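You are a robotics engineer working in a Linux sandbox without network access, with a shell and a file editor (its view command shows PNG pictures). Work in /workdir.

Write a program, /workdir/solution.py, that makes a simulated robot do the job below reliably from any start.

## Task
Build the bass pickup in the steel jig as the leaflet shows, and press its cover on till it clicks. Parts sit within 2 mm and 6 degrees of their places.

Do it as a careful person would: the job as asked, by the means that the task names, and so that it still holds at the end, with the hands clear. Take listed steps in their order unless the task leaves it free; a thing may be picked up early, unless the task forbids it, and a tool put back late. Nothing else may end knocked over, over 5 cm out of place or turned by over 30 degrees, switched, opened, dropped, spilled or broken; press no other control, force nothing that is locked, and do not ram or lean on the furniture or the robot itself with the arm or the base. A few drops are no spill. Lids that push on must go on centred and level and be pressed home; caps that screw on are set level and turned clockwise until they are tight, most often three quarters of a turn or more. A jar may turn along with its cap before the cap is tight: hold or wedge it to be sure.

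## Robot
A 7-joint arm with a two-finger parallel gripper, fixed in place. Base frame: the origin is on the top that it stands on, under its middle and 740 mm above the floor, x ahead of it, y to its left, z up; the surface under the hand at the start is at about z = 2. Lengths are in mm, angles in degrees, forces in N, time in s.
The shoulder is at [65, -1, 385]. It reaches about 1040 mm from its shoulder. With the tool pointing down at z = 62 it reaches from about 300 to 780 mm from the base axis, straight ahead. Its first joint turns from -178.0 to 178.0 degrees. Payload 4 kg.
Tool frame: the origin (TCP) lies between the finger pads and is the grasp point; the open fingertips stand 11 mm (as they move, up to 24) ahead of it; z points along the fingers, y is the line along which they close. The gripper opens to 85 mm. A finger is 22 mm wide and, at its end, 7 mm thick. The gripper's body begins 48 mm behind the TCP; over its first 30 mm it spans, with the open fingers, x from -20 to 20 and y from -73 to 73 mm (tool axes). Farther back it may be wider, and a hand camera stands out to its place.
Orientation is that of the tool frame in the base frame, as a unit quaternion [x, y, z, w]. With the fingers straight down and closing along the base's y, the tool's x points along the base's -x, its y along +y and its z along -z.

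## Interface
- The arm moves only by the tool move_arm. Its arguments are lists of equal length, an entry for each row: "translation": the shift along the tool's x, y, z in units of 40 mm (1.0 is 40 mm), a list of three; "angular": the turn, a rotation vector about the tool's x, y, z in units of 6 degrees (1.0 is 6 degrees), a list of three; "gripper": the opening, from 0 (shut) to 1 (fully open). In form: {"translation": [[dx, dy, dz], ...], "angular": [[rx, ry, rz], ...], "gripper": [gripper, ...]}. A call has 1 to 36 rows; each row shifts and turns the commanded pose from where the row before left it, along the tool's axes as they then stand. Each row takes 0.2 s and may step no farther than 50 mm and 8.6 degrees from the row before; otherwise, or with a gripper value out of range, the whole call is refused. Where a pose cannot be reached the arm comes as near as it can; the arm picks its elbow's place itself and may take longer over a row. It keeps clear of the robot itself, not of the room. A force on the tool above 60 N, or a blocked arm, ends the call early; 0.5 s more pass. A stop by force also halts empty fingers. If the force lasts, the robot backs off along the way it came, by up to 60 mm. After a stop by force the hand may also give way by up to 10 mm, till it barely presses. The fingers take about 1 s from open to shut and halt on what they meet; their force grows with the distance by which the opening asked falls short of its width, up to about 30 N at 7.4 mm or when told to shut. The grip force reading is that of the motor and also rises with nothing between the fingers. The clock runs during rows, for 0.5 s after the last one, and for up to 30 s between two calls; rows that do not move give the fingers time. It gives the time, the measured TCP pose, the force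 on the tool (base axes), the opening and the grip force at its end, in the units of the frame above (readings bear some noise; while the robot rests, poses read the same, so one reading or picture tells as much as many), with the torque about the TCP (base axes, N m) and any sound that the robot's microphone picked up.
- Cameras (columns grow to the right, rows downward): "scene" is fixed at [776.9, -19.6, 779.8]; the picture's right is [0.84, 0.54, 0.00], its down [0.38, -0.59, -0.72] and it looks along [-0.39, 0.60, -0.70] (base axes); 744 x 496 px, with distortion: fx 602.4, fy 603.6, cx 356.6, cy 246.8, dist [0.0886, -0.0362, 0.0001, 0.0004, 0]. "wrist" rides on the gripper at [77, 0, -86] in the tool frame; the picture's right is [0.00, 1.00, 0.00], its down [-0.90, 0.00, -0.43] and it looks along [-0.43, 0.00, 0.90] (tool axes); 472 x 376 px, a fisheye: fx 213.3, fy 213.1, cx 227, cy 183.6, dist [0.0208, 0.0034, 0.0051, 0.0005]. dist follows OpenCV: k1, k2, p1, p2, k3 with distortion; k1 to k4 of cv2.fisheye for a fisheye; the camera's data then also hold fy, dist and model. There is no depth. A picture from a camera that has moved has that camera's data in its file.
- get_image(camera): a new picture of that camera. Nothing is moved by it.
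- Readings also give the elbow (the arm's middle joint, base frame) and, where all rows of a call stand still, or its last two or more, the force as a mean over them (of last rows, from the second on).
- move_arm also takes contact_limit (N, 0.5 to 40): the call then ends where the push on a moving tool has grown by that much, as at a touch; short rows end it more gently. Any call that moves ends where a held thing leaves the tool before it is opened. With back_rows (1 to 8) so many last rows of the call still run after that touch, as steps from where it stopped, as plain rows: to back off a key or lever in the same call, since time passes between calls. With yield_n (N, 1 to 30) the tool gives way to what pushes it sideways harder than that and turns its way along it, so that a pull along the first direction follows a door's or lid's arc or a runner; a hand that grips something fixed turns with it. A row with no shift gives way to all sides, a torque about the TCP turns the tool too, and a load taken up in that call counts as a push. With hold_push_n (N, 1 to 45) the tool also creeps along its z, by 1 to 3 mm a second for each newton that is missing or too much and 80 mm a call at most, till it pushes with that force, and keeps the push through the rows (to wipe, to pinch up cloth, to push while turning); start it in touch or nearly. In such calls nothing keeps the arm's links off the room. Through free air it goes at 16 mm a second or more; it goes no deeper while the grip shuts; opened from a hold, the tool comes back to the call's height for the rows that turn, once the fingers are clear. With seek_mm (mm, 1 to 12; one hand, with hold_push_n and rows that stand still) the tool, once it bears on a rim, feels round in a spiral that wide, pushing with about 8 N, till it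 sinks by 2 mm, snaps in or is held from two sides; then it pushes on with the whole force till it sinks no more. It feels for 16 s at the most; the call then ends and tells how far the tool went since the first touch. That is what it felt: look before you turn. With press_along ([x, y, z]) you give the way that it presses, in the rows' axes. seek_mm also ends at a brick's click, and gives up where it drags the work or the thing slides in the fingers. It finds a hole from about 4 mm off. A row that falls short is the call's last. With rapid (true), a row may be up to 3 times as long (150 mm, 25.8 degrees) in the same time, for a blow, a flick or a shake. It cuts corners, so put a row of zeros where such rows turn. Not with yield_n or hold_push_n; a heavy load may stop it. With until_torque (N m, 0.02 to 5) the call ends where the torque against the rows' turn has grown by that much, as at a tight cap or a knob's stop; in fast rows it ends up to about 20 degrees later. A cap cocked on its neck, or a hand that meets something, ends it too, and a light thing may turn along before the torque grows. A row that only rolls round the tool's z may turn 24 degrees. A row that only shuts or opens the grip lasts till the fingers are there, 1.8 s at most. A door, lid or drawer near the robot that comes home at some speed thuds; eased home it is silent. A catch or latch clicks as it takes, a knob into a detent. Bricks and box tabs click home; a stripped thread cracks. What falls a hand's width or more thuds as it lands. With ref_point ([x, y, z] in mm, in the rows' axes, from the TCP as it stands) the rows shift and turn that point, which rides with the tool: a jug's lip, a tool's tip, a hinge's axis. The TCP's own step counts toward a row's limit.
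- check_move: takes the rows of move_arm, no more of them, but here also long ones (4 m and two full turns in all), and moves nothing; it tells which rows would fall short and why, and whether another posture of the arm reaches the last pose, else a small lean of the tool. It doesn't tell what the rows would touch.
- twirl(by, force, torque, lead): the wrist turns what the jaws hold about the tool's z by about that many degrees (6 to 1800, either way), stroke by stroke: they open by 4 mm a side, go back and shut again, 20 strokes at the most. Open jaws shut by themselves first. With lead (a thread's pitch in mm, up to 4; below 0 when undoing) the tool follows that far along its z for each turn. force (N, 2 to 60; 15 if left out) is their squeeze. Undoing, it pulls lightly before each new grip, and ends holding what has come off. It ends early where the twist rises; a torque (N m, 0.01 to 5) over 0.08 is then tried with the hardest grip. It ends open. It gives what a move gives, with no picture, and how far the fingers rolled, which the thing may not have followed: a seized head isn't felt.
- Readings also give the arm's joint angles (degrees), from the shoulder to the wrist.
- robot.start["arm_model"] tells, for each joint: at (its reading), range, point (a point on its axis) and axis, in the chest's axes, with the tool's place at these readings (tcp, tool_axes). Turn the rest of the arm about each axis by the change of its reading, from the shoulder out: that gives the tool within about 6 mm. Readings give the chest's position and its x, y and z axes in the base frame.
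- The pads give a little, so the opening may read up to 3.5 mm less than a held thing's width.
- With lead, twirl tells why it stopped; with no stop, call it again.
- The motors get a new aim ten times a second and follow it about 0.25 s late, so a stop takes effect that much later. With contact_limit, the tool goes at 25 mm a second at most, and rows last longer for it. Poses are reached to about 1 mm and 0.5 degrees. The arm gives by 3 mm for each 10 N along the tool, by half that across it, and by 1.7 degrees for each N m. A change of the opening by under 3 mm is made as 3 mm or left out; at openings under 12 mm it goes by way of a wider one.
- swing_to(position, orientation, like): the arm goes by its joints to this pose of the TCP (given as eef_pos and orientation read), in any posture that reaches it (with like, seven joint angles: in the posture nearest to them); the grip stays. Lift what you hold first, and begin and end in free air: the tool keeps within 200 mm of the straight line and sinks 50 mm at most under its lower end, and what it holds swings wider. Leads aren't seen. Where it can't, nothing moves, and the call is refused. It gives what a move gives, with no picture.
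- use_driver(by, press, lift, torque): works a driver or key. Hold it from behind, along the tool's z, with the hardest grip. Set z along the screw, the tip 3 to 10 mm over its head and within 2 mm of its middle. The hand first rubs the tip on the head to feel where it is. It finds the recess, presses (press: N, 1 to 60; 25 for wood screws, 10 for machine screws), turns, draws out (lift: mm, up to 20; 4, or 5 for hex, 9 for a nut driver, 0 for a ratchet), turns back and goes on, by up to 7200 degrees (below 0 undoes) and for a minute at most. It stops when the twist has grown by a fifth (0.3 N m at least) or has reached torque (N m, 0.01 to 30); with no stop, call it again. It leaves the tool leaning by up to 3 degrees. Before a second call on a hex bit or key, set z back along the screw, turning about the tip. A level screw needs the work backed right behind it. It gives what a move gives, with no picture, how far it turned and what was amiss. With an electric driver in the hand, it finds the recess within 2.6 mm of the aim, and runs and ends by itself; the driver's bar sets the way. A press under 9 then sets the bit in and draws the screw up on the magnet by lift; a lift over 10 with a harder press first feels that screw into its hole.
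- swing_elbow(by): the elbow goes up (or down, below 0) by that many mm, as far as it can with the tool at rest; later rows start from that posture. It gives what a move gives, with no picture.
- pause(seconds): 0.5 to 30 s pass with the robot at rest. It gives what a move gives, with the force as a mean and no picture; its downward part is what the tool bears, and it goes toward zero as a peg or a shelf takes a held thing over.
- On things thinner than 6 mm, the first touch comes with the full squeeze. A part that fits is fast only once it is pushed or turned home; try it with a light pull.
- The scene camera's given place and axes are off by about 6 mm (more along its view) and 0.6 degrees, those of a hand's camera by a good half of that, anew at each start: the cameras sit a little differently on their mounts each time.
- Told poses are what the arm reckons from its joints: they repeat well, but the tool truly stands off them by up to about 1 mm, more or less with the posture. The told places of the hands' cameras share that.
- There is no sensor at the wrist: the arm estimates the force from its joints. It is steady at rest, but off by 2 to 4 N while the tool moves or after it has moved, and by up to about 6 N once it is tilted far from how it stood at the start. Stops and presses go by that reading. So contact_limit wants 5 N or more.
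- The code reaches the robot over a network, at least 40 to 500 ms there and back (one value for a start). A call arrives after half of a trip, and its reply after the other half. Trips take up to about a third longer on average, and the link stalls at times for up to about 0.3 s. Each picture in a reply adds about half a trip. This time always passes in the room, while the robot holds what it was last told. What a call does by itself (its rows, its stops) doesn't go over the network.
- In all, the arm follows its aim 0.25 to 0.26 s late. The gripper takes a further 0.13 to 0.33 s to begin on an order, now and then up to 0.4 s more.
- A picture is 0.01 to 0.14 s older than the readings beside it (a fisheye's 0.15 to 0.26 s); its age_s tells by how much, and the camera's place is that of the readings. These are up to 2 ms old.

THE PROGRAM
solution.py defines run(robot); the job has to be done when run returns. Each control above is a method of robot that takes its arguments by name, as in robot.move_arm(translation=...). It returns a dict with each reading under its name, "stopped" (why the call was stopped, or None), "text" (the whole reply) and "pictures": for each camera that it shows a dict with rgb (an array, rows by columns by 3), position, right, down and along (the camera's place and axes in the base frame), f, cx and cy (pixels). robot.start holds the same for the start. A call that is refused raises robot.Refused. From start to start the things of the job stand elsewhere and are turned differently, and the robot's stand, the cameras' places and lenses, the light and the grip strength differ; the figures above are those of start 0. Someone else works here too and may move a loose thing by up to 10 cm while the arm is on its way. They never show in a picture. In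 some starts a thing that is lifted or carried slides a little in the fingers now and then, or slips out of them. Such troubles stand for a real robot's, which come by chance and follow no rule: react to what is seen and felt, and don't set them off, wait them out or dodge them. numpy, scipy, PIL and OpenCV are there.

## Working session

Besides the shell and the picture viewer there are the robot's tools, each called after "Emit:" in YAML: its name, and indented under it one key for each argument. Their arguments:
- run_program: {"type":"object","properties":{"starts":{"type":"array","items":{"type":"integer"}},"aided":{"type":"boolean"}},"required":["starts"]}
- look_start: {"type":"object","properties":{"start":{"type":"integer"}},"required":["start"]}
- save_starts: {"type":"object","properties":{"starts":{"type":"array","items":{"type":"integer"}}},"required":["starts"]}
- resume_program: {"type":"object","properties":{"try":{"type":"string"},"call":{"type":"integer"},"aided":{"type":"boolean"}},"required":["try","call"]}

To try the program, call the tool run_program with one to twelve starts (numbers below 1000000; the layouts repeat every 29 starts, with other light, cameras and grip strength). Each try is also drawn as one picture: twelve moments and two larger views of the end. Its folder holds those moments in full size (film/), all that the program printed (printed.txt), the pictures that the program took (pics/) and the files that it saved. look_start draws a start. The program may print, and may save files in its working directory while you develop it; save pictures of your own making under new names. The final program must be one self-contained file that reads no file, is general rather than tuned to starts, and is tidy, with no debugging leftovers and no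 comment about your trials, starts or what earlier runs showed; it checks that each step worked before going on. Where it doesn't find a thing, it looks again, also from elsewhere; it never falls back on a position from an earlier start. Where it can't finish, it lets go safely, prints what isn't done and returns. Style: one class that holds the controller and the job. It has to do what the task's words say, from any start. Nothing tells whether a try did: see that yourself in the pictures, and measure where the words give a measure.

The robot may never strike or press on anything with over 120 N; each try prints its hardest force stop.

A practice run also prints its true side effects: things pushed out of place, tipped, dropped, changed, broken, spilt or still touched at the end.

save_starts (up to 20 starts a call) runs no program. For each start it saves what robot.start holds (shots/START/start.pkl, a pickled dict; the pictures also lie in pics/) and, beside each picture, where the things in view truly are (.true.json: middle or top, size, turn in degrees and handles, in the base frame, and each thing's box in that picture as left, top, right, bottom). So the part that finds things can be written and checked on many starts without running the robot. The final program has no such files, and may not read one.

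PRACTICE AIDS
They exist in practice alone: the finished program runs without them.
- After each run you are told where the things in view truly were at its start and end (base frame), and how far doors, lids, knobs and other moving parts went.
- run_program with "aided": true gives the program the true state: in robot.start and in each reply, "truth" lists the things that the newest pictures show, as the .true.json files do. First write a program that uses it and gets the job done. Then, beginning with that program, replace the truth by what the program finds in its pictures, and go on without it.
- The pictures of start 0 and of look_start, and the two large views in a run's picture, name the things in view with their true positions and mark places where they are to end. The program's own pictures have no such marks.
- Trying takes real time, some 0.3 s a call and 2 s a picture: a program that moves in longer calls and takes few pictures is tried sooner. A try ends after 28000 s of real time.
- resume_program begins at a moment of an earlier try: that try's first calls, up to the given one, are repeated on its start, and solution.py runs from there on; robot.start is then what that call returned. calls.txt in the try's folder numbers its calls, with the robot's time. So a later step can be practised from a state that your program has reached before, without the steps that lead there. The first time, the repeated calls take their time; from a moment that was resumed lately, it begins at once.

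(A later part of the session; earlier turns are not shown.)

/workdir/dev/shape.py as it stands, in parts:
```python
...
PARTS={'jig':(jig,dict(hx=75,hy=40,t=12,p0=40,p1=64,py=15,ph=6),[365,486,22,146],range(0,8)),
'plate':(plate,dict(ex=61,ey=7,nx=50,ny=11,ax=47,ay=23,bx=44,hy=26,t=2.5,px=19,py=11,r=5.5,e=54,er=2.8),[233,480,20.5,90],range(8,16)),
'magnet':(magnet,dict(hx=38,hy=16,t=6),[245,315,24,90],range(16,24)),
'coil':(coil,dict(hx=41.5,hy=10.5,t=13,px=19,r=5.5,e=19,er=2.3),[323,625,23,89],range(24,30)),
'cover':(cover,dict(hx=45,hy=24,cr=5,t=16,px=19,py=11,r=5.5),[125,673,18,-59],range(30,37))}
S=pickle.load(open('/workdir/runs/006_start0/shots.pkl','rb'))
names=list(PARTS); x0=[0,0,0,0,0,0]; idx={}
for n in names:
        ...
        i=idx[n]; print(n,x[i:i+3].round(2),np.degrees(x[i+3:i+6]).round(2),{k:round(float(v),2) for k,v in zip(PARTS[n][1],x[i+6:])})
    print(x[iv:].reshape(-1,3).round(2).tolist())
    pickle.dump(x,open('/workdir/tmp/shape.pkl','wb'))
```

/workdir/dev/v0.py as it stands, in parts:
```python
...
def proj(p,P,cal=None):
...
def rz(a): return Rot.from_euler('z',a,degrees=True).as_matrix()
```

Emit:
run_program:
  starts: [7]
  aided: true

```text
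start 7: the program ran to its end; ended at 143 s after 82 calls; force stops 0; side effects: none; picture: runs/007_start7/film.png
truly, at the start (base frame, mm): pickup jig middle [435.0, 418.0, 23.0], turned 78.0 degrees; bar magnet middle [245.0, 265.0, 21.0], turned 90.0 degrees; base plate middle [210.0, 414.0, 21.0], turned -11.0 degrees; wound coil middle [446.0, 643.0, 12.0], turned 90.0 degrees; wound coil middle [188.0, 571.0, 14.0], turned 105.0 degrees; pole piece middle [427.0, 306.0, 20.0], turned -39.0 degrees; pole piece middle [231.0, 196.0, 20.0], turned -64.0 degrees; pole piece middle [390.0, 535.0, 20.0], turned 59.0 degrees; pole piece middle [369.0, 171.0, 12.0], turned 67.0 degrees; pole piece middle [302.0, 303.0, 20.0], turned 157.0 degrees; pole piece middle [209.0, 329.0, 20.0], turned -114.0 degrees; pole piece middle [177.0, 326.0, 12.0], turned -121.0 degrees; pole piece middle [177.0, 493.0, 12.0], turned 134.0 degrees; bass pickup cover middle [326.0, 611.0, 18.0], turned 86.0 degrees; leaflet middle [-66.0, 448.0, 133.0], turned 91.0 degrees; blue job board middle [315.0, 430.0, 10.0], turned 90.0 degrees
truly, at the end (base frame, mm): pickup jig middle [435.0, 418.0, 23.0], turned 78.0 degrees; bar magnet middle [245.0, 265.0, 21.0], turned 90.0 degrees; base plate middle [210.0, 414.0, 21.0], turned -11.0 degrees; wound coil middle [446.0, 643.0, 12.0], turned 90.0 degrees; wound coil middle [188.0, 571.0, 14.0], turned 105.0 degrees; pole piece middle [427.0, 306.0, 20.0], turned -39.0 degrees; pole piece middle [231.0, 196.0, 20.0], turned -64.0 degrees; pole piece middle [390.0, 535.0, 20.0], turned 59.0 degrees; pole piece middle [369.0, 171.0, 12.0], turned 67.0 degrees; pole piece middle [302.0, 303.0, 20.0], turned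 157.0 degrees; pole piece middle [209.0, 329.0, 20.0], turned -114.0 degrees; pole piece middle [177.0, 326.0, 12.0], turned -121.0 degrees; pole piece middle [177.0, 493.0, 12.0], turned 134.0 degrees; bass pickup cover middle [326.0, 611.0, 18.0], turned 86.0 degrees; blue job board middle [315.0, 430.0, 10.0], turned 90.0 degrees; maple caddy middle [315.0, 808.0, 13.0], turned 90.0 degrees
0.51, -0.38]']
go [309.4 520.   36.1] err [ 0.2  0.2 -0.3] [0. 0. 0.] None 111.8 [-0.4, 0.4, -0.5] 25.9  ['mean force: [-0.37, 0.42, -0.55]']
go [309.4 520.   36.8] err [ 0.1  0.1 -0.2] [0. 0. 0.] None 113.1 [-0.5, 0.9, -0.5] 25.9  ['mean force: [-0.37, 0.72, -0.63]']
go [309.4 520.   37.5] err [ 0.   0.1 -0.9] [0. 0. 0.] None 114.4 [-0.4, 0.8, -0.7] 25.9  ['mean force: [-0.38, 0.78, -0.65]']
go [310. 520.  45.] err [ 0.2  0.4 -0.1] [0. 0. 0.] None 116.9 [-0.7, -0.3, -0.6] 0.0  ['mean force: [-0.74, -0.31, -0.5]']
go [310. 520.  38.] err [ 0.3  0.3 -0.2] [0. 0. 0.] None 117.8 [-0.3, 0.9, 0.0] 0.0  []
go [310. 520.  28.] err [0.2 0.1 6. ] [0. 0. 0.] stopped in row 15: the force on the tool changed by as much as was asked; the commanded pose now lies on the row's line, as far along as the tool got 121.5 [-1.2, -0.2, 0.4] 0.0  ["stopped in row 15: the force on the tool changed by as much as was asked; the commanded pose now lies on the row's line, as far along as the tool got"]
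go [310.2 520.1  34. ] err [0.1 0.2 0. ] [0. 0. 0.] None 123.0 [-0.9, 0.2, -0.1] 0.0  ['mean force: [-0.98, 0.02, 0.06]']
go [310.2 520.1  34.7] err [0.  0.3 0.1] [0. 0. 0.] None 124.3 [-1.0, -0.2, -0.5] 0.0  ['mean force: [-1.03, -0.13, -0.5]']
go [310.2 520.1  35.4] err [ 0.   0.2 -0.7] [0. 0. 0.] None 125.6 [-1.1, -0.2, -0.6] 0.0  ['mean force: [-1.01, -0.21, -0.6]']
go [310.2 520.1  36.1] err [ 0.1  0.4 -0.3] [0. 0. 0.] None 126.9 [-0.8, -0.1, -0.8] 0.0  ['mean force: [-0.82, -0.13, -0.8]']
go [310.2 520.1  36.8] err [ 0.3  0.2 -0. ] [0. 0. 0.] None 128.2 [-0.8, -0.2, -1.0] 0.0  ['mean force: [-0.79, -0.25, -0.93]']
go [310.2 520.1  37.5] err [ 0.3  0.2 -0.7] [0. 0. 0.] None 129.5 [-0.8, -0.2, -0.9] 0.0  ['mean force: [-0.77, -0.26, -0.93]']
go [310. 520. 120.] err [-0.5 -0.3  0.4] [-0.07  0.09  0.  ] None 130.9 [-1.4, 0.8, 0.4] 71.0  []
like [ 62.3  80.3   0.   18.3  18.5  72.7 113.5]
swing [502.8 643.  118. ] err [-0.37 -0.2  -0.6 ] [0.04 0.08 0.23] None 136.8 [0.0, 0.3, 0.0] 84.8 [62.0, 80.8, -2.2, 17.3, 20.6, 73.4, 113.2] []
go [502.8 643.   58. ] err [-0.57 -0.1   0.4 ] [0.04 0.08 0.23] None 138.2 [-0.7, 0.3, -0.9] 84.8  []
go [502.8 643.  118. ] err [-0.27 -0.6  -0.6 ] [0.04 0.19 0.23] None 139.7 [0.8, -0.4, -0.4] 84.8  []
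no ik [384.08797036 599.93456494 118.        ] None
go [384.1 599.9  58. ] err [ 0.11 -0.53  0.1 ] [ 0.02 -0.04  0.11] None 141.7 [0.1, 0.1, 0.0] 84.8  []
go [384.1 599.9 118. ] err [-0.09 -0.63  0.7 ] [0.02 0.08 0.11] None 143.1 [-0.4, 0.3, -1.2] 84.8  []
```

```bash
cd /workdir; grep -n -A1 "stopped" runs/007_start7/printed.txt | cut -c1-130;  python3 -c "
import pickle,cv2,numpy as np
S=pickle.load(open('runs/007_start7/shots.pkl','rb'))
print([(i,s[0],s[2]['grip_width']) for i,s in enumerate(S)])
def cr(i,y0,y1,x0,x1,z): return cv2.resize(S[i][1]['rgb'][y0:y1,x0:x1,::-1],None,fx=z,fy=z,interpolation=cv2.INTER_CUBIC)
H=[i for i,s in enumerate(S) if s[0]=='hand']
cv2.imwrite('tmp/a.png',np.vstack([np.hstack([cr(i,0,480,120,620,1) for i in H[k:k+3]]) for k in (0,3)]))
cv2.imwrite('tmp/b.png',np.vstack([np.hstack([cr(0,30,330,60,410,2),cr(2,30,330,60,410,2)]),np.hstack([cr(-2,0,300,60,410,2),cr(-1,0,300,60,410,2)])]))
"
```

```text
32:go [310. 520.  15.] err [0.4 0.5 5.7] [-0.01 -0.16  0.23] stopped in row 14: the force on the tool changed by as much as was as
33-go [310.4 520.5  20.7] err [0.1 0.1 0. ] [0. 0. 0.] None 78.7 [-0.3, 0.2, 1.4] 85.1  ['mean force: [-0.31, 0.11, 1.42]']
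--
41:go [310.  520.   22.4] err [ 0.1  -0.6   7.24] [0. 0. 0.] stopped in row 13: the force on the tool changed by as much as was as
42-go [310.1 519.4  29.6] err [0.1 0.1 0. ] [0. 0. 0.] None 93.4 [0.2, 0.7, 0.5] 56.0  ['mean force: [0.12, 0.67, 0.52]']
--
50:go [310.  520.   26.8] err [-0.6   0.    7.22] [0. 0. 0.] stopped in row 11: the force on the tool changed by as much as was as
51-go [309.4 520.   34. ] err [0.1 0.1 0. ] [0. 0. 0.] None 107.8 [-0.4, 0.6, 0.1] 25.9  ['mean force: [-0.28, 0.59, 0.19]']
--
59:go [310. 520.  28.] err [0.2 0.1 6. ] [0. 0. 0.] stopped in row 15: the force on the tool changed by as much as was asked; the 
60-go [310.2 520.1  34. ] err [0.1 0.2 0. ] [0. 0. 0.] None 123.0 [-0.9, 0.2, -0.1] 0.0  ['mean force: [-0.98, 0.02, 0.06]']
[(0, 'leaflet', 85.1), (1, 'leaflet', 85.1), (2, 'leaflet', 85.1), (3, 'hand', 85.1), (4, 'hand', 0.0), (5, 'hand', 85.1), (6, 'hand', 51.2), (7, 'hand', 25.3), (8, 'hand', 0.0), (9, 'fingers', 84.8), (10, 'fingers', 70.1), (11, 'fingers', 56.0), (12, 'fingers', 40.0), (13, 'fingers', 25.9), (14, 'fingers', 14.1), (15, 'fingers', 0.0), (16, 'coil', 84.8), (17, 'coil', 84.8)]
```

View /workdir/tmp/a.png

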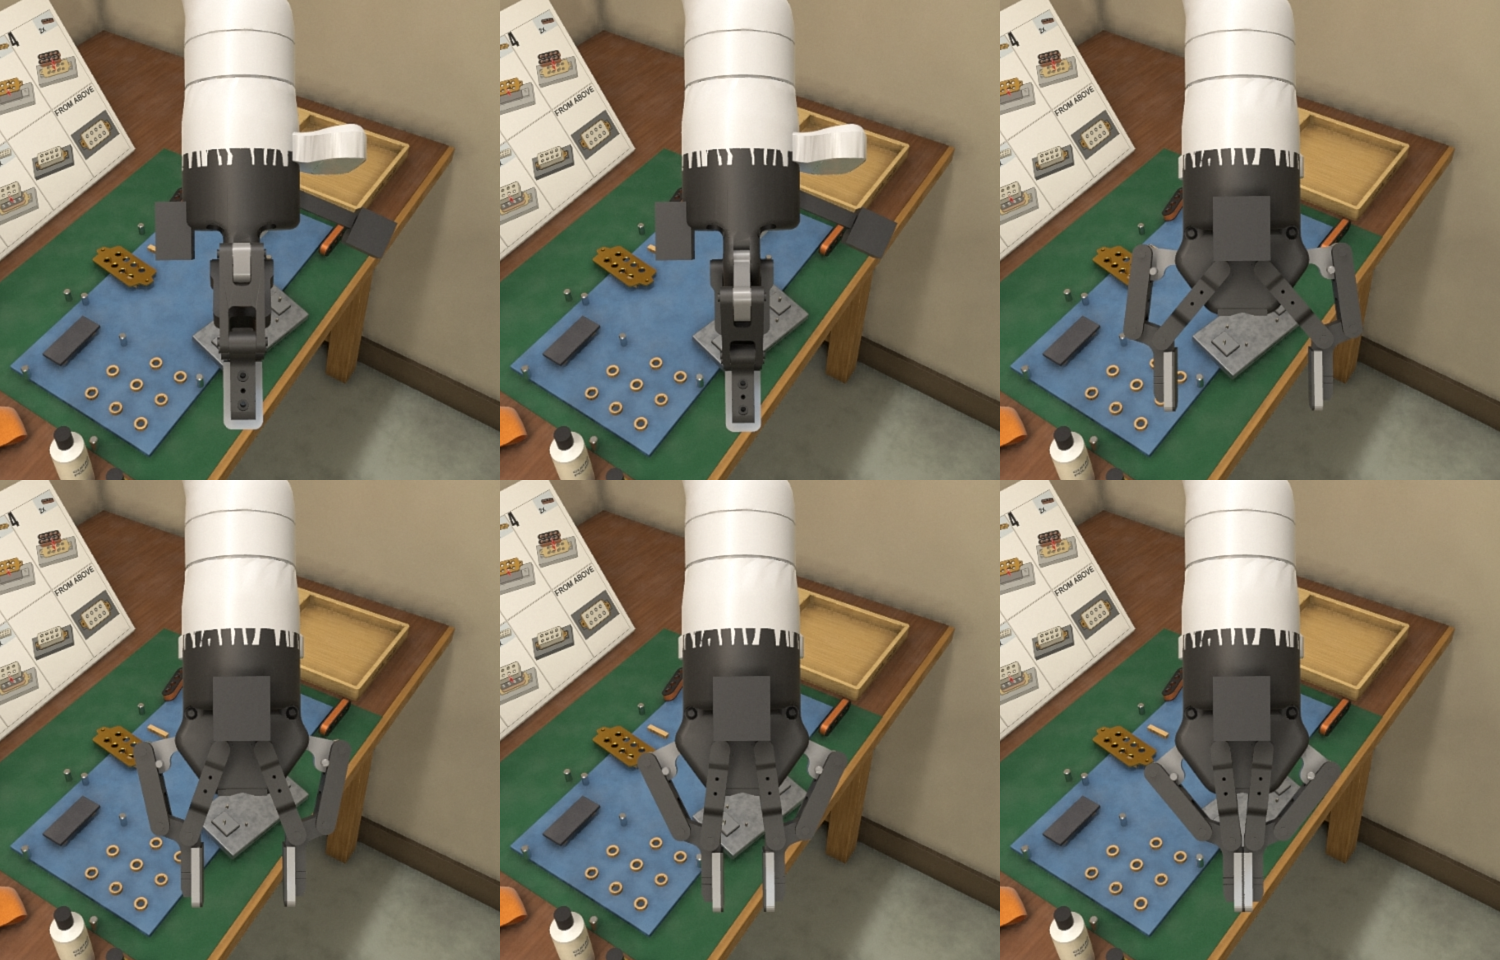

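View /workdir/tmp/b.png

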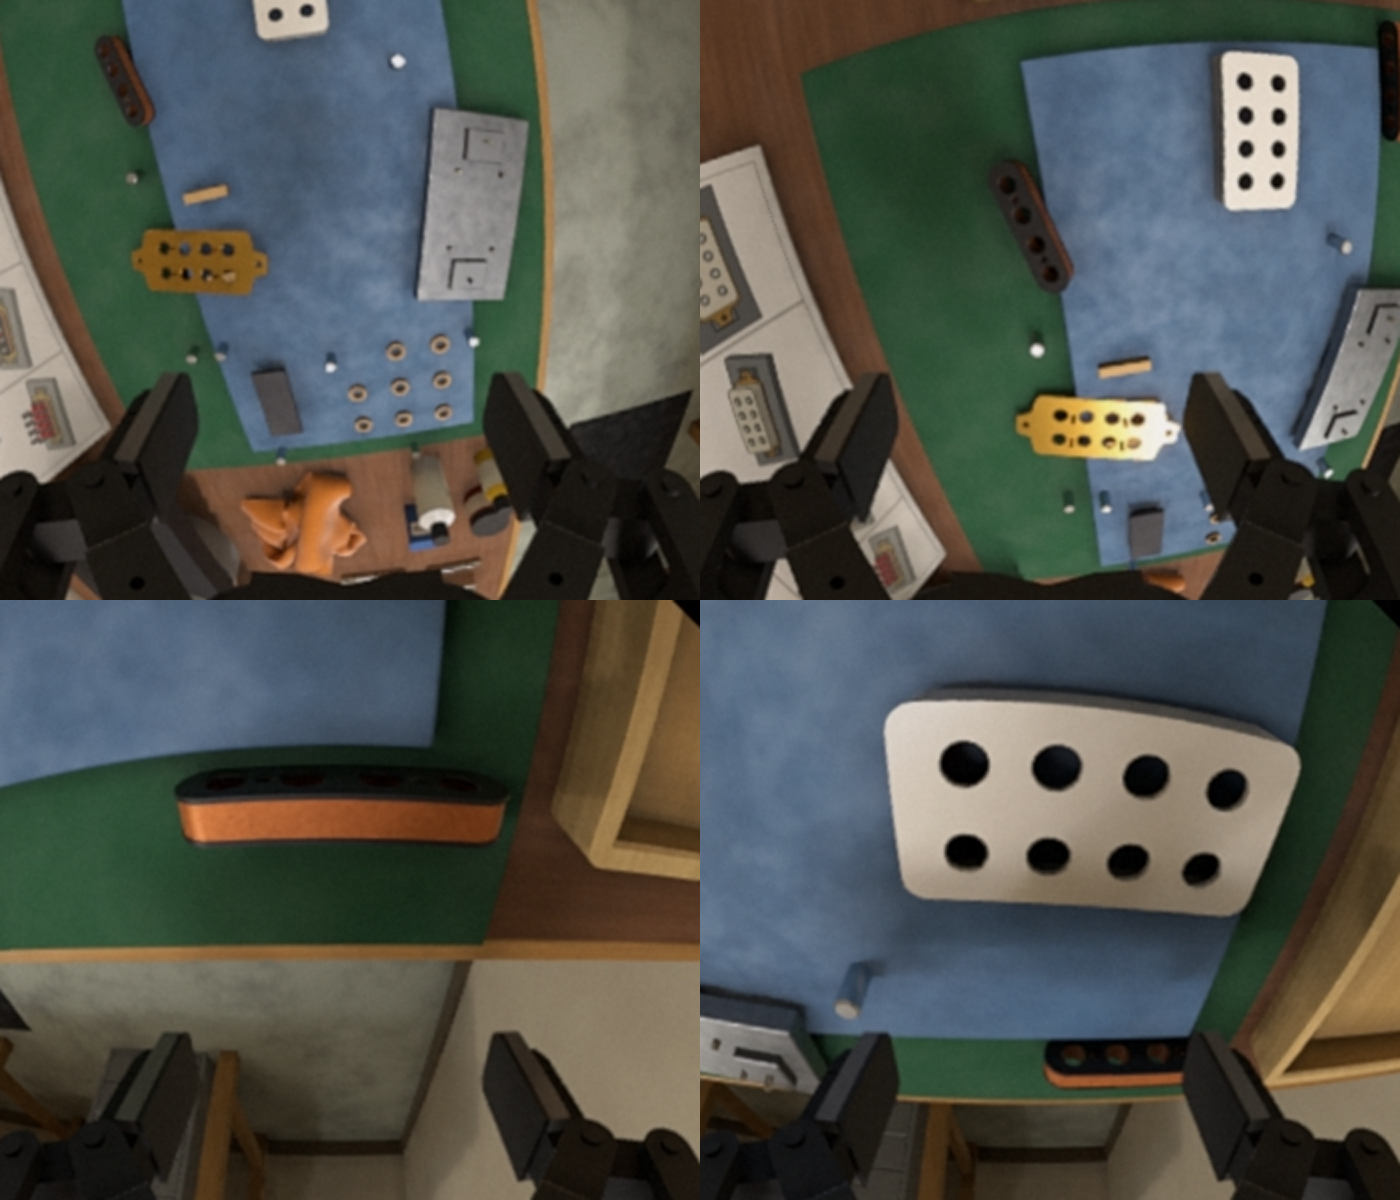

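```bash
cd /workdir
python3 -c "
import sys; sys.path.insert(0,'dev')
from v0 import *
S=pickle.load(open('runs/006_start0/shots.pkl','rb')); x=pickle.load(open('tmp/shape.pkl','rb'))
S7=pickle.load(open('runs/007_start7/shots.pkl','rb'))
out=[]
for s,cal in ((S[24],x[:6]),(S7[11],None),(S7[13],None),(S7[15],None)):
    p=s[1]; l=s[2]; R=Rot.from_quat(l['orientation']); t=np.array(l['eef_pos']); w=l['grip_width']
    print(R.inv().apply(p['position']-t).round(2),R.inv().apply(p['along']).round(4),R.inv().apply(p['right']).round(4),p['cx'],p['cy'],p['dist'])
    z=6; im=cv2.resize(np.clip((p['rgb'][195:315,110:345,::-1]/255.)**.6*255,0,255).astype(np.uint8),None,fx=z,fy=z,interpolation=cv2.INTER_CUBIC)
    tip=24.3-57*(1-np.sqrt(1-((w/2-5.5)/57)**2))
    if cal is not None:
      for g in (1,-1):
        for X in (11,-11):
            for Y in (w/2,w/2+7):
                for Z in np.linspace(tip,tip-37.5,8):
                    u=proj(p,R.apply([X,g*Y,Z])+t,cal); cv2.circle(im,tuple(((u-[110,195]+.5)*z).astype(int).tolist()),2,(0,0,255),-1)
    out.append(im if cal is not None else im[:470])
cv2.imwrite('tmp/a.png',np.vstack(out))
"
```

```text
[ 77.48  -0.87 -84.58] [-4.306e-01  7.000e-04  9.026e-01] [ 5.e-04  1.e+00 -6.e-04] 227.0 183.6 [0.0208 0.0034 0.0051 0.0005]
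[ 76.17  -0.11 -84.6 ] [-0.4302 -0.0013  0.9027] [7.0e-04 1.0e+00 1.8e-03] 227.0 183.6 [0.0208 0.0034 0.0051 0.0005]
[ 76.17  -0.11 -84.6 ] [-0.4302 -0.0013  0.9028] [7.0e-04 1.0e+00 1.8e-03] 227.0 183.6 [0.0208 0.0034 0.0051 0.0005]
[ 76.17  -0.11 -84.6 ] [-0.4302 -0.0013  0.9027] [7.0e-04 1.0e+00 1.8e-03] 227.0 183.6 [0.0208 0.0034 0.0051 0.0005]
```

View /workdir/tmp/a.png

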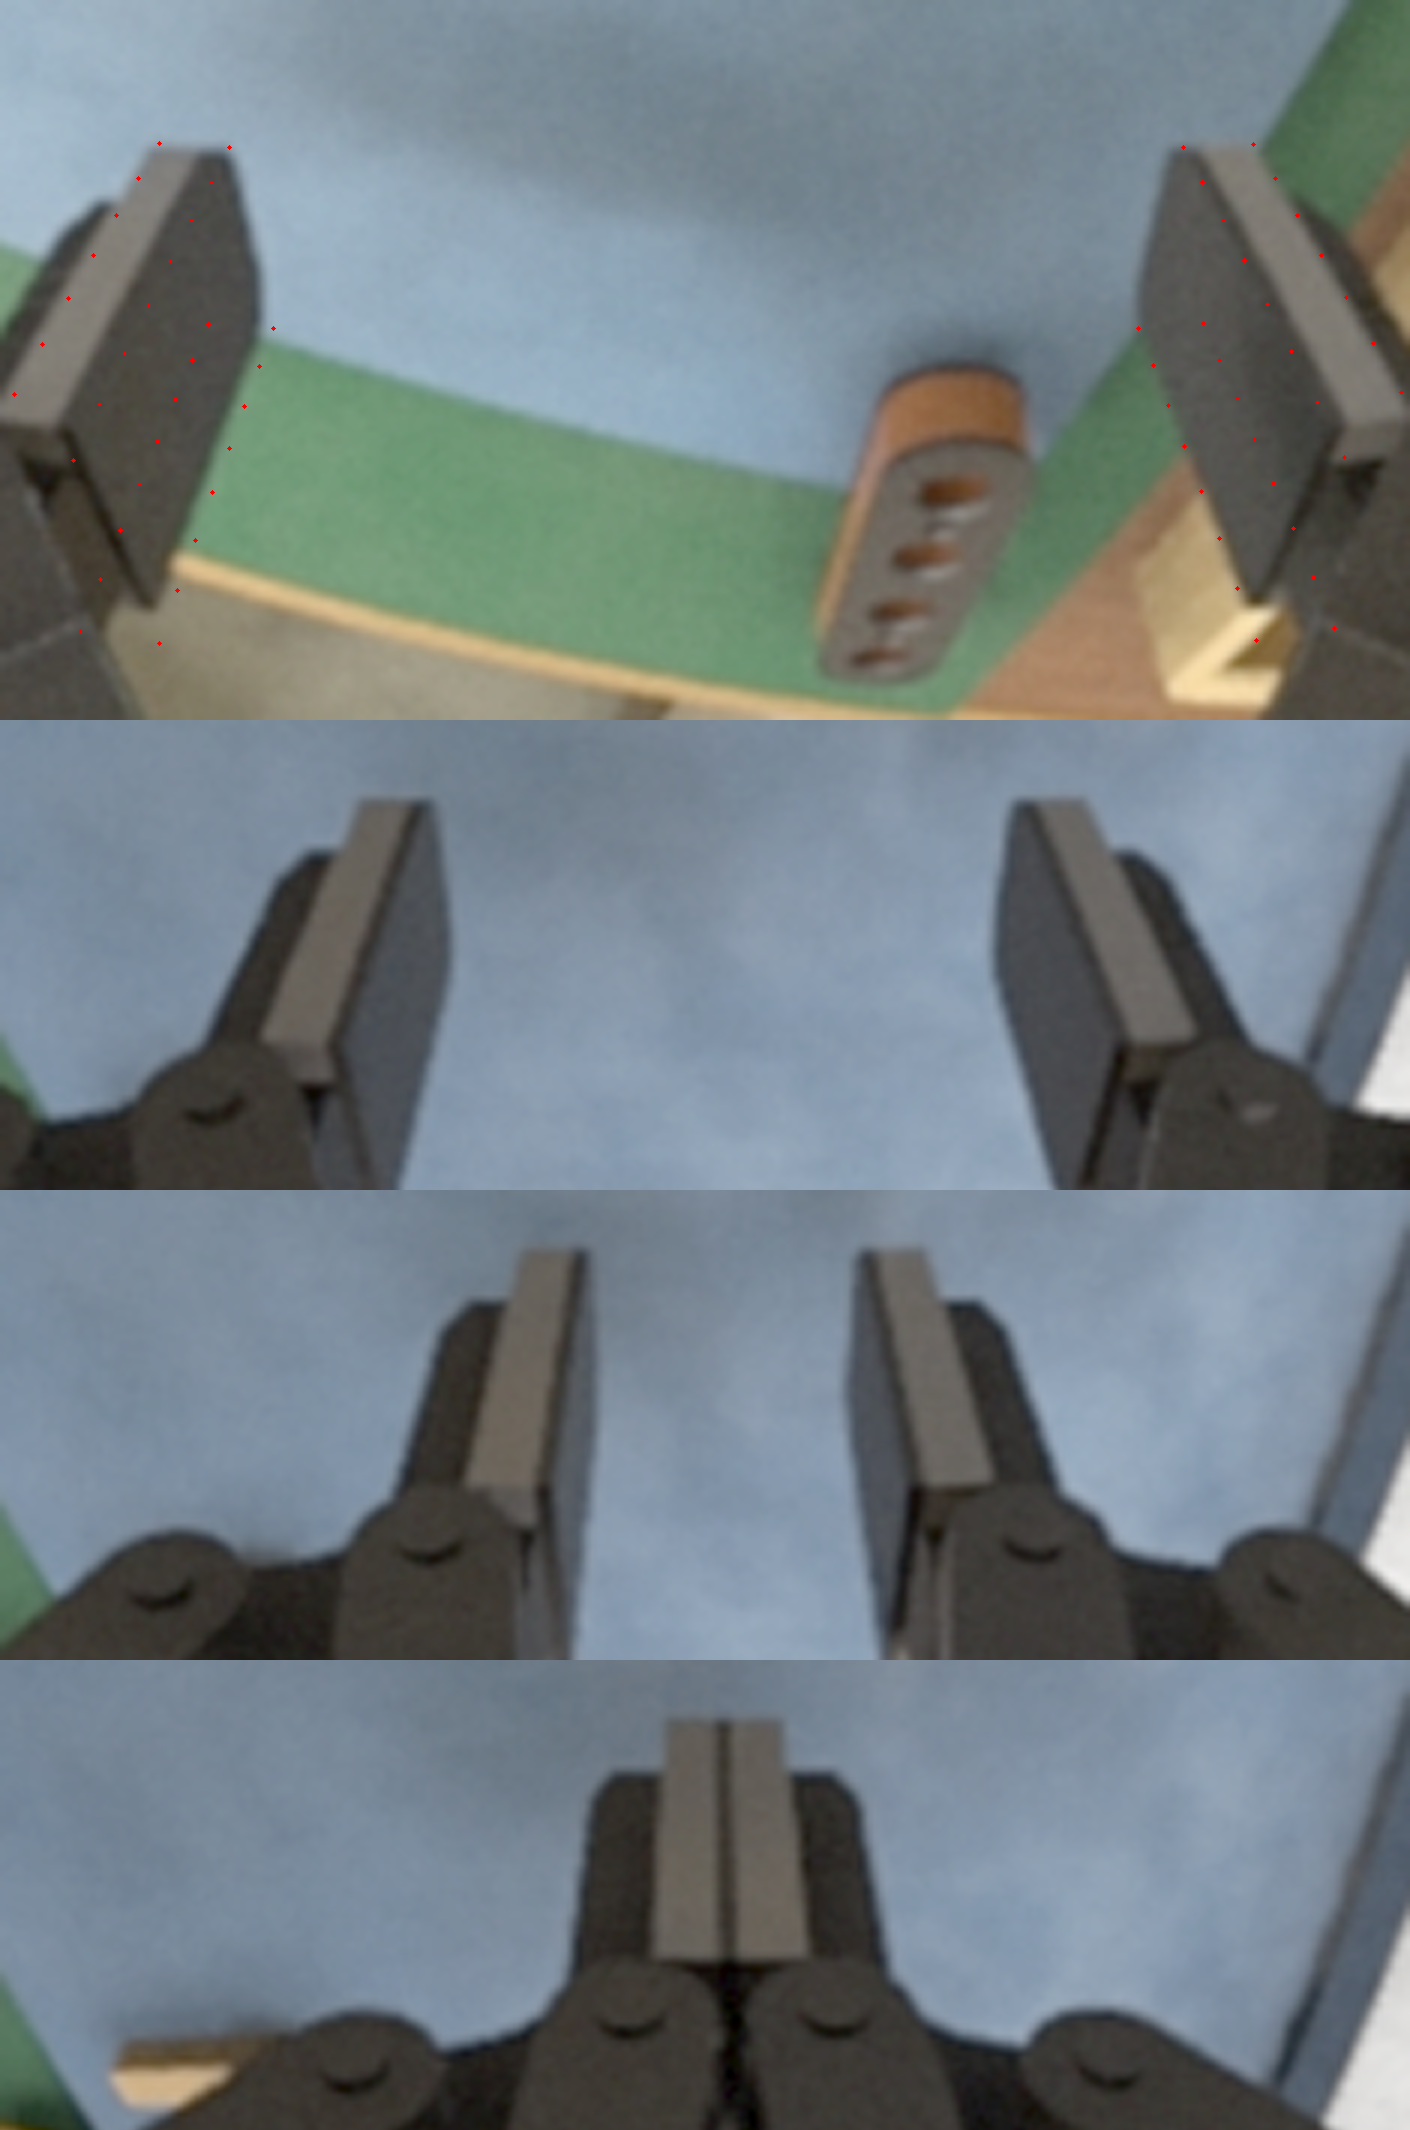

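```bash
cd /workdir; python3 -c "
import sys; sys.path.insert(0,'dev')
from v0 import *
for f in ('runs/006_start0/shots.pkl','runs/007_start7/shots.pkl'):
  S=pickle.load(open(f,'rb'))
  for s in S[::2]:
    p=s[1]; l=s[2]; R=Rot.from_quat(l['orientation']); t=np.array(l['eef_pos'])
    if p['model']=='fisheye': print(s[0][:8],t,R.inv().apply(p['position']-t).round(2),R.apply(R.inv().apply(p['position']-t)-[77,0,-85]).round(2))
for i in range(0,29,3):
    l=pickle.load(open(f'shots/{i}/start.pkl','rb')); p=l['pictures']['wrist']; R=Rot.from_quat(l['orientation']); t=np.array(l['eef_pos'])
    print(i,R.inv().apply(p['position']-t).round(2),R.inv().apply(p['along']).round(4),p['cx'],p['cy'],p['fy'])
"
```

```text
pickup j [409.1 502.   55.6] [ 76.89  -0.88 -84.75] [ 0.41 -0.79 -0.25]
pickup j [380.6 441.8  55.6] [ 76.05  -0.44 -84.71] [-0.08 -1.04 -0.29]
pickup j [320.6 469.6  55.9] [ 76.42   0.93 -84.75] [-0.23 -1.07 -0.25]
pickup j [348.4 530.3  55.7] [ 77.73   0.09 -84.57] [ 0.17 -0.72 -0.43]
base pla [277.2 496.4  55.7] [ 77.05  -1.19 -85.05] [ 0.36 -1.13  0.05]
base pla [249.2 435.9  55.9] [ 76.03  -0.19 -84.92] [ 0.16 -0.98 -0.07]
base pla [189.1 463.8  56. ] [ 76.33   0.8  -84.7 ] [-0.36 -0.98 -0.3 ]
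base pla [216.4 524.2  55.7] [ 77.58   0.44 -84.83] [-0.21 -0.7  -0.17]
bar magn [288.9 330.9  56. ] [ 77.13  -0.86 -84.55] [ 0.17 -0.85 -0.45]
bar magn [260.5 270.8  56.1] [ 75.6   -0.28 -85.04] [ 0.22 -1.41  0.04]
bar magn [200.9 299.   55.6] [ 76.73   0.56 -85.06] [-0.06 -0.62  0.06]
bar magn [228.7 359.1  55.8] [ 77.55   0.11 -85.02] [ 0.08 -0.56  0.01]
wound co [367.3 641.4  56.1] [ 77.48  -0.87 -84.58] [-0.16 -0.98 -0.42]
wound co [348.8 553.9  55.6] [ 76.81   0.18 -84.49] [ 0.3  -0.31 -0.38]
wound co [251.4 598.9  56.4] [ 77.34   0.66 -84.76] [ 0.42 -0.55 -0.36]
bass pic [218.9 660.2  56. ] [ 76.74  -1.2  -84.4 ] [ 0.65 -1.04 -0.6 ]
bass pic [191.  599.6  55.8] [ 76.08   0.19 -85.09] [ 0.5  -0.8   0.09]
bass pic [131.1 627.7  56.2] [ 76.43   0.7  -84.73] [-0.29 -0.85 -0.27]
bass pic [158.8 687.8  55.2] [ 77.41   0.22 -85.01] [-0.07 -0.46  0.01]
leaflet [329.9 429.7 249.9] [ 76.3   -0.16 -85.12] [-0.27 -0.66  0.12]
leaflet [189.4 559.9 169.4] [ 75.5    0.18 -85.03] [-0.08 -1.51  0.04]
fingers [320.  519.8  59.9] [ 76.17  -0.11 -84.6 ] [-0.26 -0.8  -0.4 ]
fingers [320.  519.8  59.9] [ 76.17  -0.11 -84.6 ] [-0.26 -0.8  -0.4 ]
fingers [320.  519.9  59.9] [ 76.07  -0.09 -84.6 ] [-0.26 -0.9  -0.4 ]
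coil [502.2 642.9  58.4] [ 77.7   -0.96 -84.64] [-0.54 -0.96 -0.57]
0 [ 76.9   -0.68 -84.7 ] [-4.311e-01 -2.000e-04  9.023e-01] 227.0 183.6 213.1
3 [ 76.63   0.59 -84.95] [-4.308e-01 -2.000e-04  9.025e-01] 227.0 183.6 213.1
6 [ 76.7   0.5 -85.1] [-0.4297  0.0015  0.903 ] 227.0 183.6 213.1
9 [ 75.9    0.17 -84.5 ] [-0.4306 -0.004   0.9026] 227.0 183.6 213.1
12 [ 77.1  -0.9 -85.3] [-0.4304  0.0013  0.9027] 227.0 183.6 213.1
15 [ 76.1   -0.85 -84.5 ] [-0.4303  0.001   0.9026] 227.0 183.6 213.1
18 [ 75.8  -0.3 -84.8] [-4.289e-01  4.000e-04  9.034e-01] 227.0 183.6 213.1
21 [ 77.4   -0.15 -85.  ] [-0.4299  0.0023  0.9028] 227.0 183.6 213.1
24 [ 76.1  -0.3 -85. ] [-0.4292  0.0011  0.9032] 227.0 183.6 213.1
27 [ 77.2   -0.65 -84.9 ] [-0.4288 -0.0017  0.9034] 227.0 183.6 213.1
```

```bash
cd /workdir; cat > tmp/t1.py <<'EOF'
import re,sys
src=open('/workdir/dev/shape.py').read()
mode=sys.argv[1]
patch='''
M0=np.array([[0,-.9026,-.4305],[1,0,0],[0,-.4305,.9026]])
for s in S:
    p=s[1]; l=s[2]; Rc=np.array([p['right'],p['down'],p['along']]).T; Rt=Rc@M0.T; Rq=Rot.from_quat(l['orientation']).as_matrix()
    if MODE=='eef': p['position']=np.array(l['eef_pos'])+Rt@[77,0,-86]
    if MODE=='avg': p['position']=(p['position']+np.array(l['eef_pos'])+Rt@[77,0,-86])/2
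    if MODE=='quat':
        p['position']=np.array(l['eef_pos'])+Rq@[77,0,-86]; p['right'],p['down'],p['along']=(Rq@M0).T
'''
src=src.replace("names=list(PARTS)",f"MODE='{mode}'"+patch+"names=list(PARTS)").replace("print(x[iv:].reshape(-1,3).round(2).tolist())","print('rms',x[iv:].reshape(-1,3).std(0).round(3))").replace('tmp/shape.pkl',f'tmp/shape_{mode}.pkl')
exec(src)
EOF
for m in cam eef avg quat; do echo $m; python3 tmp/t1.py $m | tail -7 | cut -c1-110; done
```

```text
cam
2 6031 0.137 [ 0.01 -0.02  6.22] [-0.03  0.25 -0.06]
jig [366.26 484.79  20.88] [-1.6000e-01 -4.0000e-02  1.4584e+02] {'hx': 74.1, 'hy': 39.02, 't': 12.0, 'p0': 38
plate [234.06 479.25  18.53] [-1.100e-01  6.000e-02  9.015e+01] {'ex': 61.45, 'ey': 7.13, 'nx': 50.4, 'ny': 11
magnet [245.93 314.11  21.63] [-0.   -0.2  90.14] {'hx': 38.43, 'hy': 16.18, 't': 12.04}
coil [323.89 623.99  21.54] [ 0.54 -0.32 89.38] {'hx': 41.71, 'hy': 10.48, 't': 13.34, 'px': 19.13, 'r': 5.58,
cover [125.58 672.55  17.08] [ 6.000e-02  3.000e-02 -5.896e+01] {'hx': 45.01, 'hy': 24.49, 'cr': 6.59, 't': 15
rms [0.124 0.123 0.094]
eef
2 6026 0.136 [0.16 0.43 6.17] [-0.03  0.12  0.07]
jig [366.29 485.61  23.22] [-1.8000e-01 -2.0000e-02  1.4566e+02] {'hx': 73.59, 'hy': 38.74, 't': 12.0, 'p0': 3
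plate [234.03 480.13  20.92] [-0.1   0.09 89.96] {'ex': 60.95, 'ey': 7.1, 'nx': 49.98, 'ny': 11.09, 'ax': 46.9
magnet [245.78 315.01  23.79] [-2.000e-02 -1.900e-01  8.997e+01] {'hx': 38.19, 'hy': 16.07, 't': 12.3}
coil [324.11 624.77  24.2 ] [ 0.65 -0.32 89.2 ] {'hx': 41.27, 'hy': 10.38, 't': 12.94, 'px': 18.93, 'r': 5.53,
cover [125.68 673.42  18.98] [ 4.000e-02  8.000e-02 -5.914e+01] {'hx': 44.91, 'hy': 24.45, 'cr': 6.6, 't': 15.
rms [0.162 0.148 0.109]
avg
2 6040 0.135 [0.08 0.22 6.18] [-0.02  0.19  0.01]
jig [366.26 485.19  22.04] [-1.8000e-01 -3.0000e-02  1.4574e+02] {'hx': 73.85, 'hy': 38.88, 't': 12.0, 'p0': 3
plate [234.05 479.7   19.73] [-1.100e-01  9.000e-02  9.006e+01] {'ex': 61.2, 'ey': 7.12, 'nx': 50.2, 'ny': 11.
magnet [245.85 314.57  22.69] [-6.000e-02 -1.900e-01  9.006e+01] {'hx': 38.32, 'hy': 16.13, 't': 15.12}
coil [324.   624.38  22.86] [ 0.59 -0.32 89.29] {'hx': 41.49, 'hy': 10.43, 't': 13.13, 'px': 19.04, 'r': 5.56,
cover [125.62 672.99  18.03] [ 5.000e-02  5.000e-02 -5.905e+01] {'hx': 44.97, 'hy': 24.47, 'cr': 6.6, 't': 15.
rms [0.109 0.123 0.089]
quat
2 6071 0.134 [0.15 0.37 6.16] [-0.04  0.13  0.05]
jig [366.31 485.58  23.09] [-1.7000e-01  3.0000e-02  1.4565e+02] {'hx': 73.67, 'hy': 38.8, 't': 12.0, 'p0': 38
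plate [234.04 480.1   20.85] [-6.000e-02  1.400e-01  8.998e+01] {'ex': 60.96, 'ey': 7.09, 'nx': 50.0, 'ny': 11
magnet [245.81 314.99  23.74] [ 0.21 -0.21 89.97] {'hx': 38.19, 'hy': 16.06, 't': 11.46}
coil [324.12 624.75  24.04] [ 0.67 -0.22 89.21] {'hx': 41.3, 'hy': 10.4, 't': 12.86, 'px': 18.95, 'r': 5.52, '
cover [125.64 673.46  18.87] [  0.06   0.11 -59.16] {'hx': 44.95, 'hy': 24.47, 'cr': 6.58, 't': 15.94, 'px': 1
rms [0.177 0.158 0.108]
```

```bash
cd /workdir; cat > tmp/t2.py <<'EOF'
import sys; sys.path.insert(0,'dev')
from v0 import *
S=pickle.load(open('runs/006_start0/shots.pkl','rb')); x=pickle.load(open('tmp/shape_eef.pkl','rb'))
M0=np.array([[0,-.9026,-.4305],[1,0,0],[0,-.4305,.9026]])
for s in S:
    p=s[1]; l=s[2]; Rc=np.array([p['right'],p['down'],p['along']]).T; Rt=Rc@M0.T
    p['position']=np.array(l['eef_pos'])+Rt@[77,0,-86]
off=x[-3*len(S):].reshape(-1,3)
def cyl(cx,cy,r,z):
    a=np.linspace(0,2*np.pi,14,endpoint=False); return np.c_[cx+r*np.cos(a),cy+r*np.sin(a),0*a+z]
def tile(v,c,yaw,centre,pts,half=22,z=5):
    p=S[v][1]; f=lambda P:proj(p,np.array(P,float)@rz(yaw).T+c+off[v],x[:6])
    u=f([centre])[0]
    A=np.array([[z,0,-(u[0]-half)*z],[0,z,-(u[1]-half)*z]])
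    im=cv2.warpAffine(np.ascontiguousarray(p['rgb'][...,::-1]),A,(2*half*z,2*half*z),flags=cv2.INTER_CUBIC)
    for q in f(pts): cv2.circle(im,(int(round((q[0]-u[0]+half)*z*4)),int(round((q[1]-u[1]+half)*z*4))),2,(0,0,255),-1,cv2.LINE_AA,2)
    return im
J=np.array([366.29,485.61,23.22]); P=np.array([234.03,480.13,20.92])
rows=[]
rows.append([tile(v,J,145.66,[g*54,0,10],np.vstack([cyl(g*54,0,2,5.3),cyl(g*54,0,1.2,13.3)]),14,8) for v,g in ((1,-1),(3,-1),(5,1),(7,1),(0,-1),(2,1))])
rows.append([tile(v,J,145.66,[g*30,h*19,3],np.vstack([cyl(g*30,h*18.6,2,-.7),cyl(g*30,h*18.6,1.2,4.5)]),14,8) for v,g,h in ((1,-1,1),(1,-1,-1),(3,-1,1),(5,1,1),(7,1,-1),(3,1,-1))])
rows.append([tile(v,P,89.96,[g*19,h*10.8,4],np.vstack([cyl(g*19,h*10.8,1.5,0),cyl(g*19,h*10.8,1,9)]),14,8) for v,g,h in ((9,-1,-1),(9,-1,1),(11,-1,1),(11,1,1),(13,1,1),(15,1,-1))])
Q=np.array([232.7,389,10])
rows.append([tile(v,Q,0,[0,0,10],np.vstack([cyl(0,0,4.75,0),cyl(0,0,4.75,20)]),22,5)[:,:] for v in (10,11,16,17,21,23)])
rows[-1]=[cv2.resize(i,(224,224)) for i in rows[-1]]
rows.append([tile(v,J,145.66,[g*40,h*15,3],np.array([[g*a,h*b,c] for a,b,c in ((39,15,-.7),(39,15,5.3),(39,10,-.7),(39,10,5.3),(45,15,5.3),(45,15,-.7))]),14,8) for v,g,h in ((1,-1,1),(1,-1,-1),(3,-1,1),(5,1,1),(7,1,-1),(3,-1,-1))])
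cv2.imwrite('tmp/a.png',np.vstack([np.hstack(r) for r in rows]))
EOF
python3 tmp/t2.py
```

```text
(no output)
```

View /workdir/tmp/a.png

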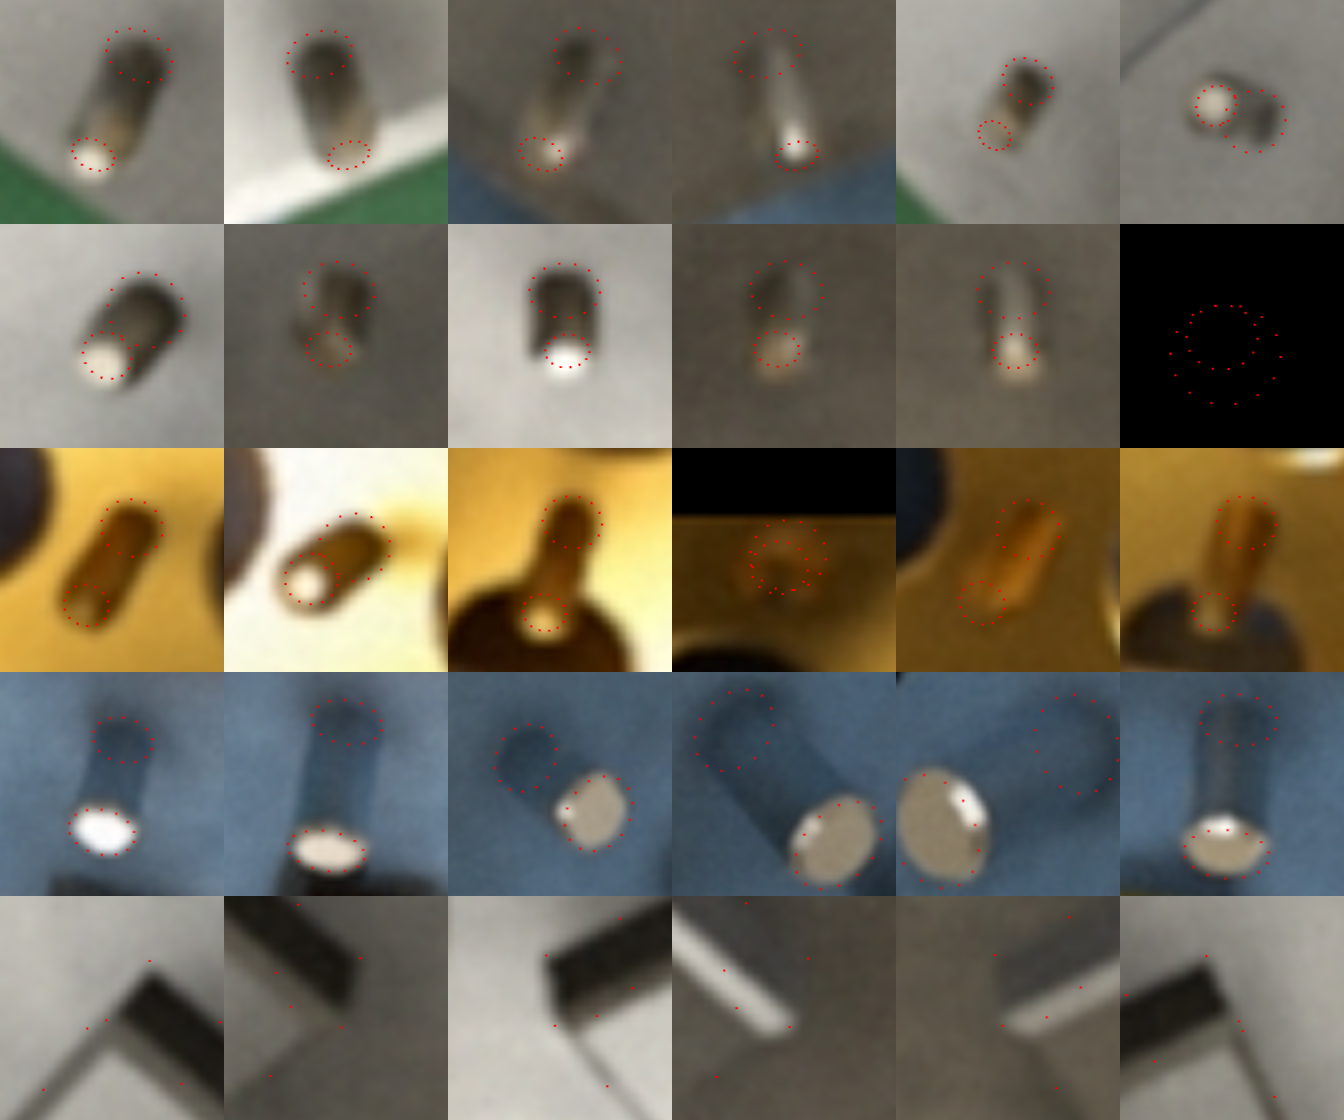

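```bash
cd /workdir; cat > tmp/t3.py <<'EOF'
exec(open('tmp/t2.py').read().split("rows=[]")[0])
rows=[]
def corner(g,h): return np.array([[g*a,h*b,c] for a,b,c in [(75-t,40,-1.2) for t in (0,4,8,12)]+[(75,40-t,-1.2) for t in (4,8,12)]+[(73.8-t,38.8,0) for t in (0,4,8,12)]+[(73.8,38.8-t,0) for t in (4,8,12)]])
for vs in ((0,2,4),(6,8,10)):
  for v in vs[:2] if vs[0]==0 else vs:
    rows.append([tile(v,J,145.66,[g*72,h*37,0],corner(g,h),16,8) for g,h in ((1,1),(1,-1),(-1,1),(-1,-1))]+[tile(v,J,145.66,[g*61,13,5.3],np.array([[g*63,14,5.3],[g*64,15,4.3]]),16,8) for g in (1,)])
cv2.imwrite('tmp/a.png',np.vstack([np.hstack(r) for r in rows]))
EOF
python3 tmp/t3.py
```

```text
(no output)
```

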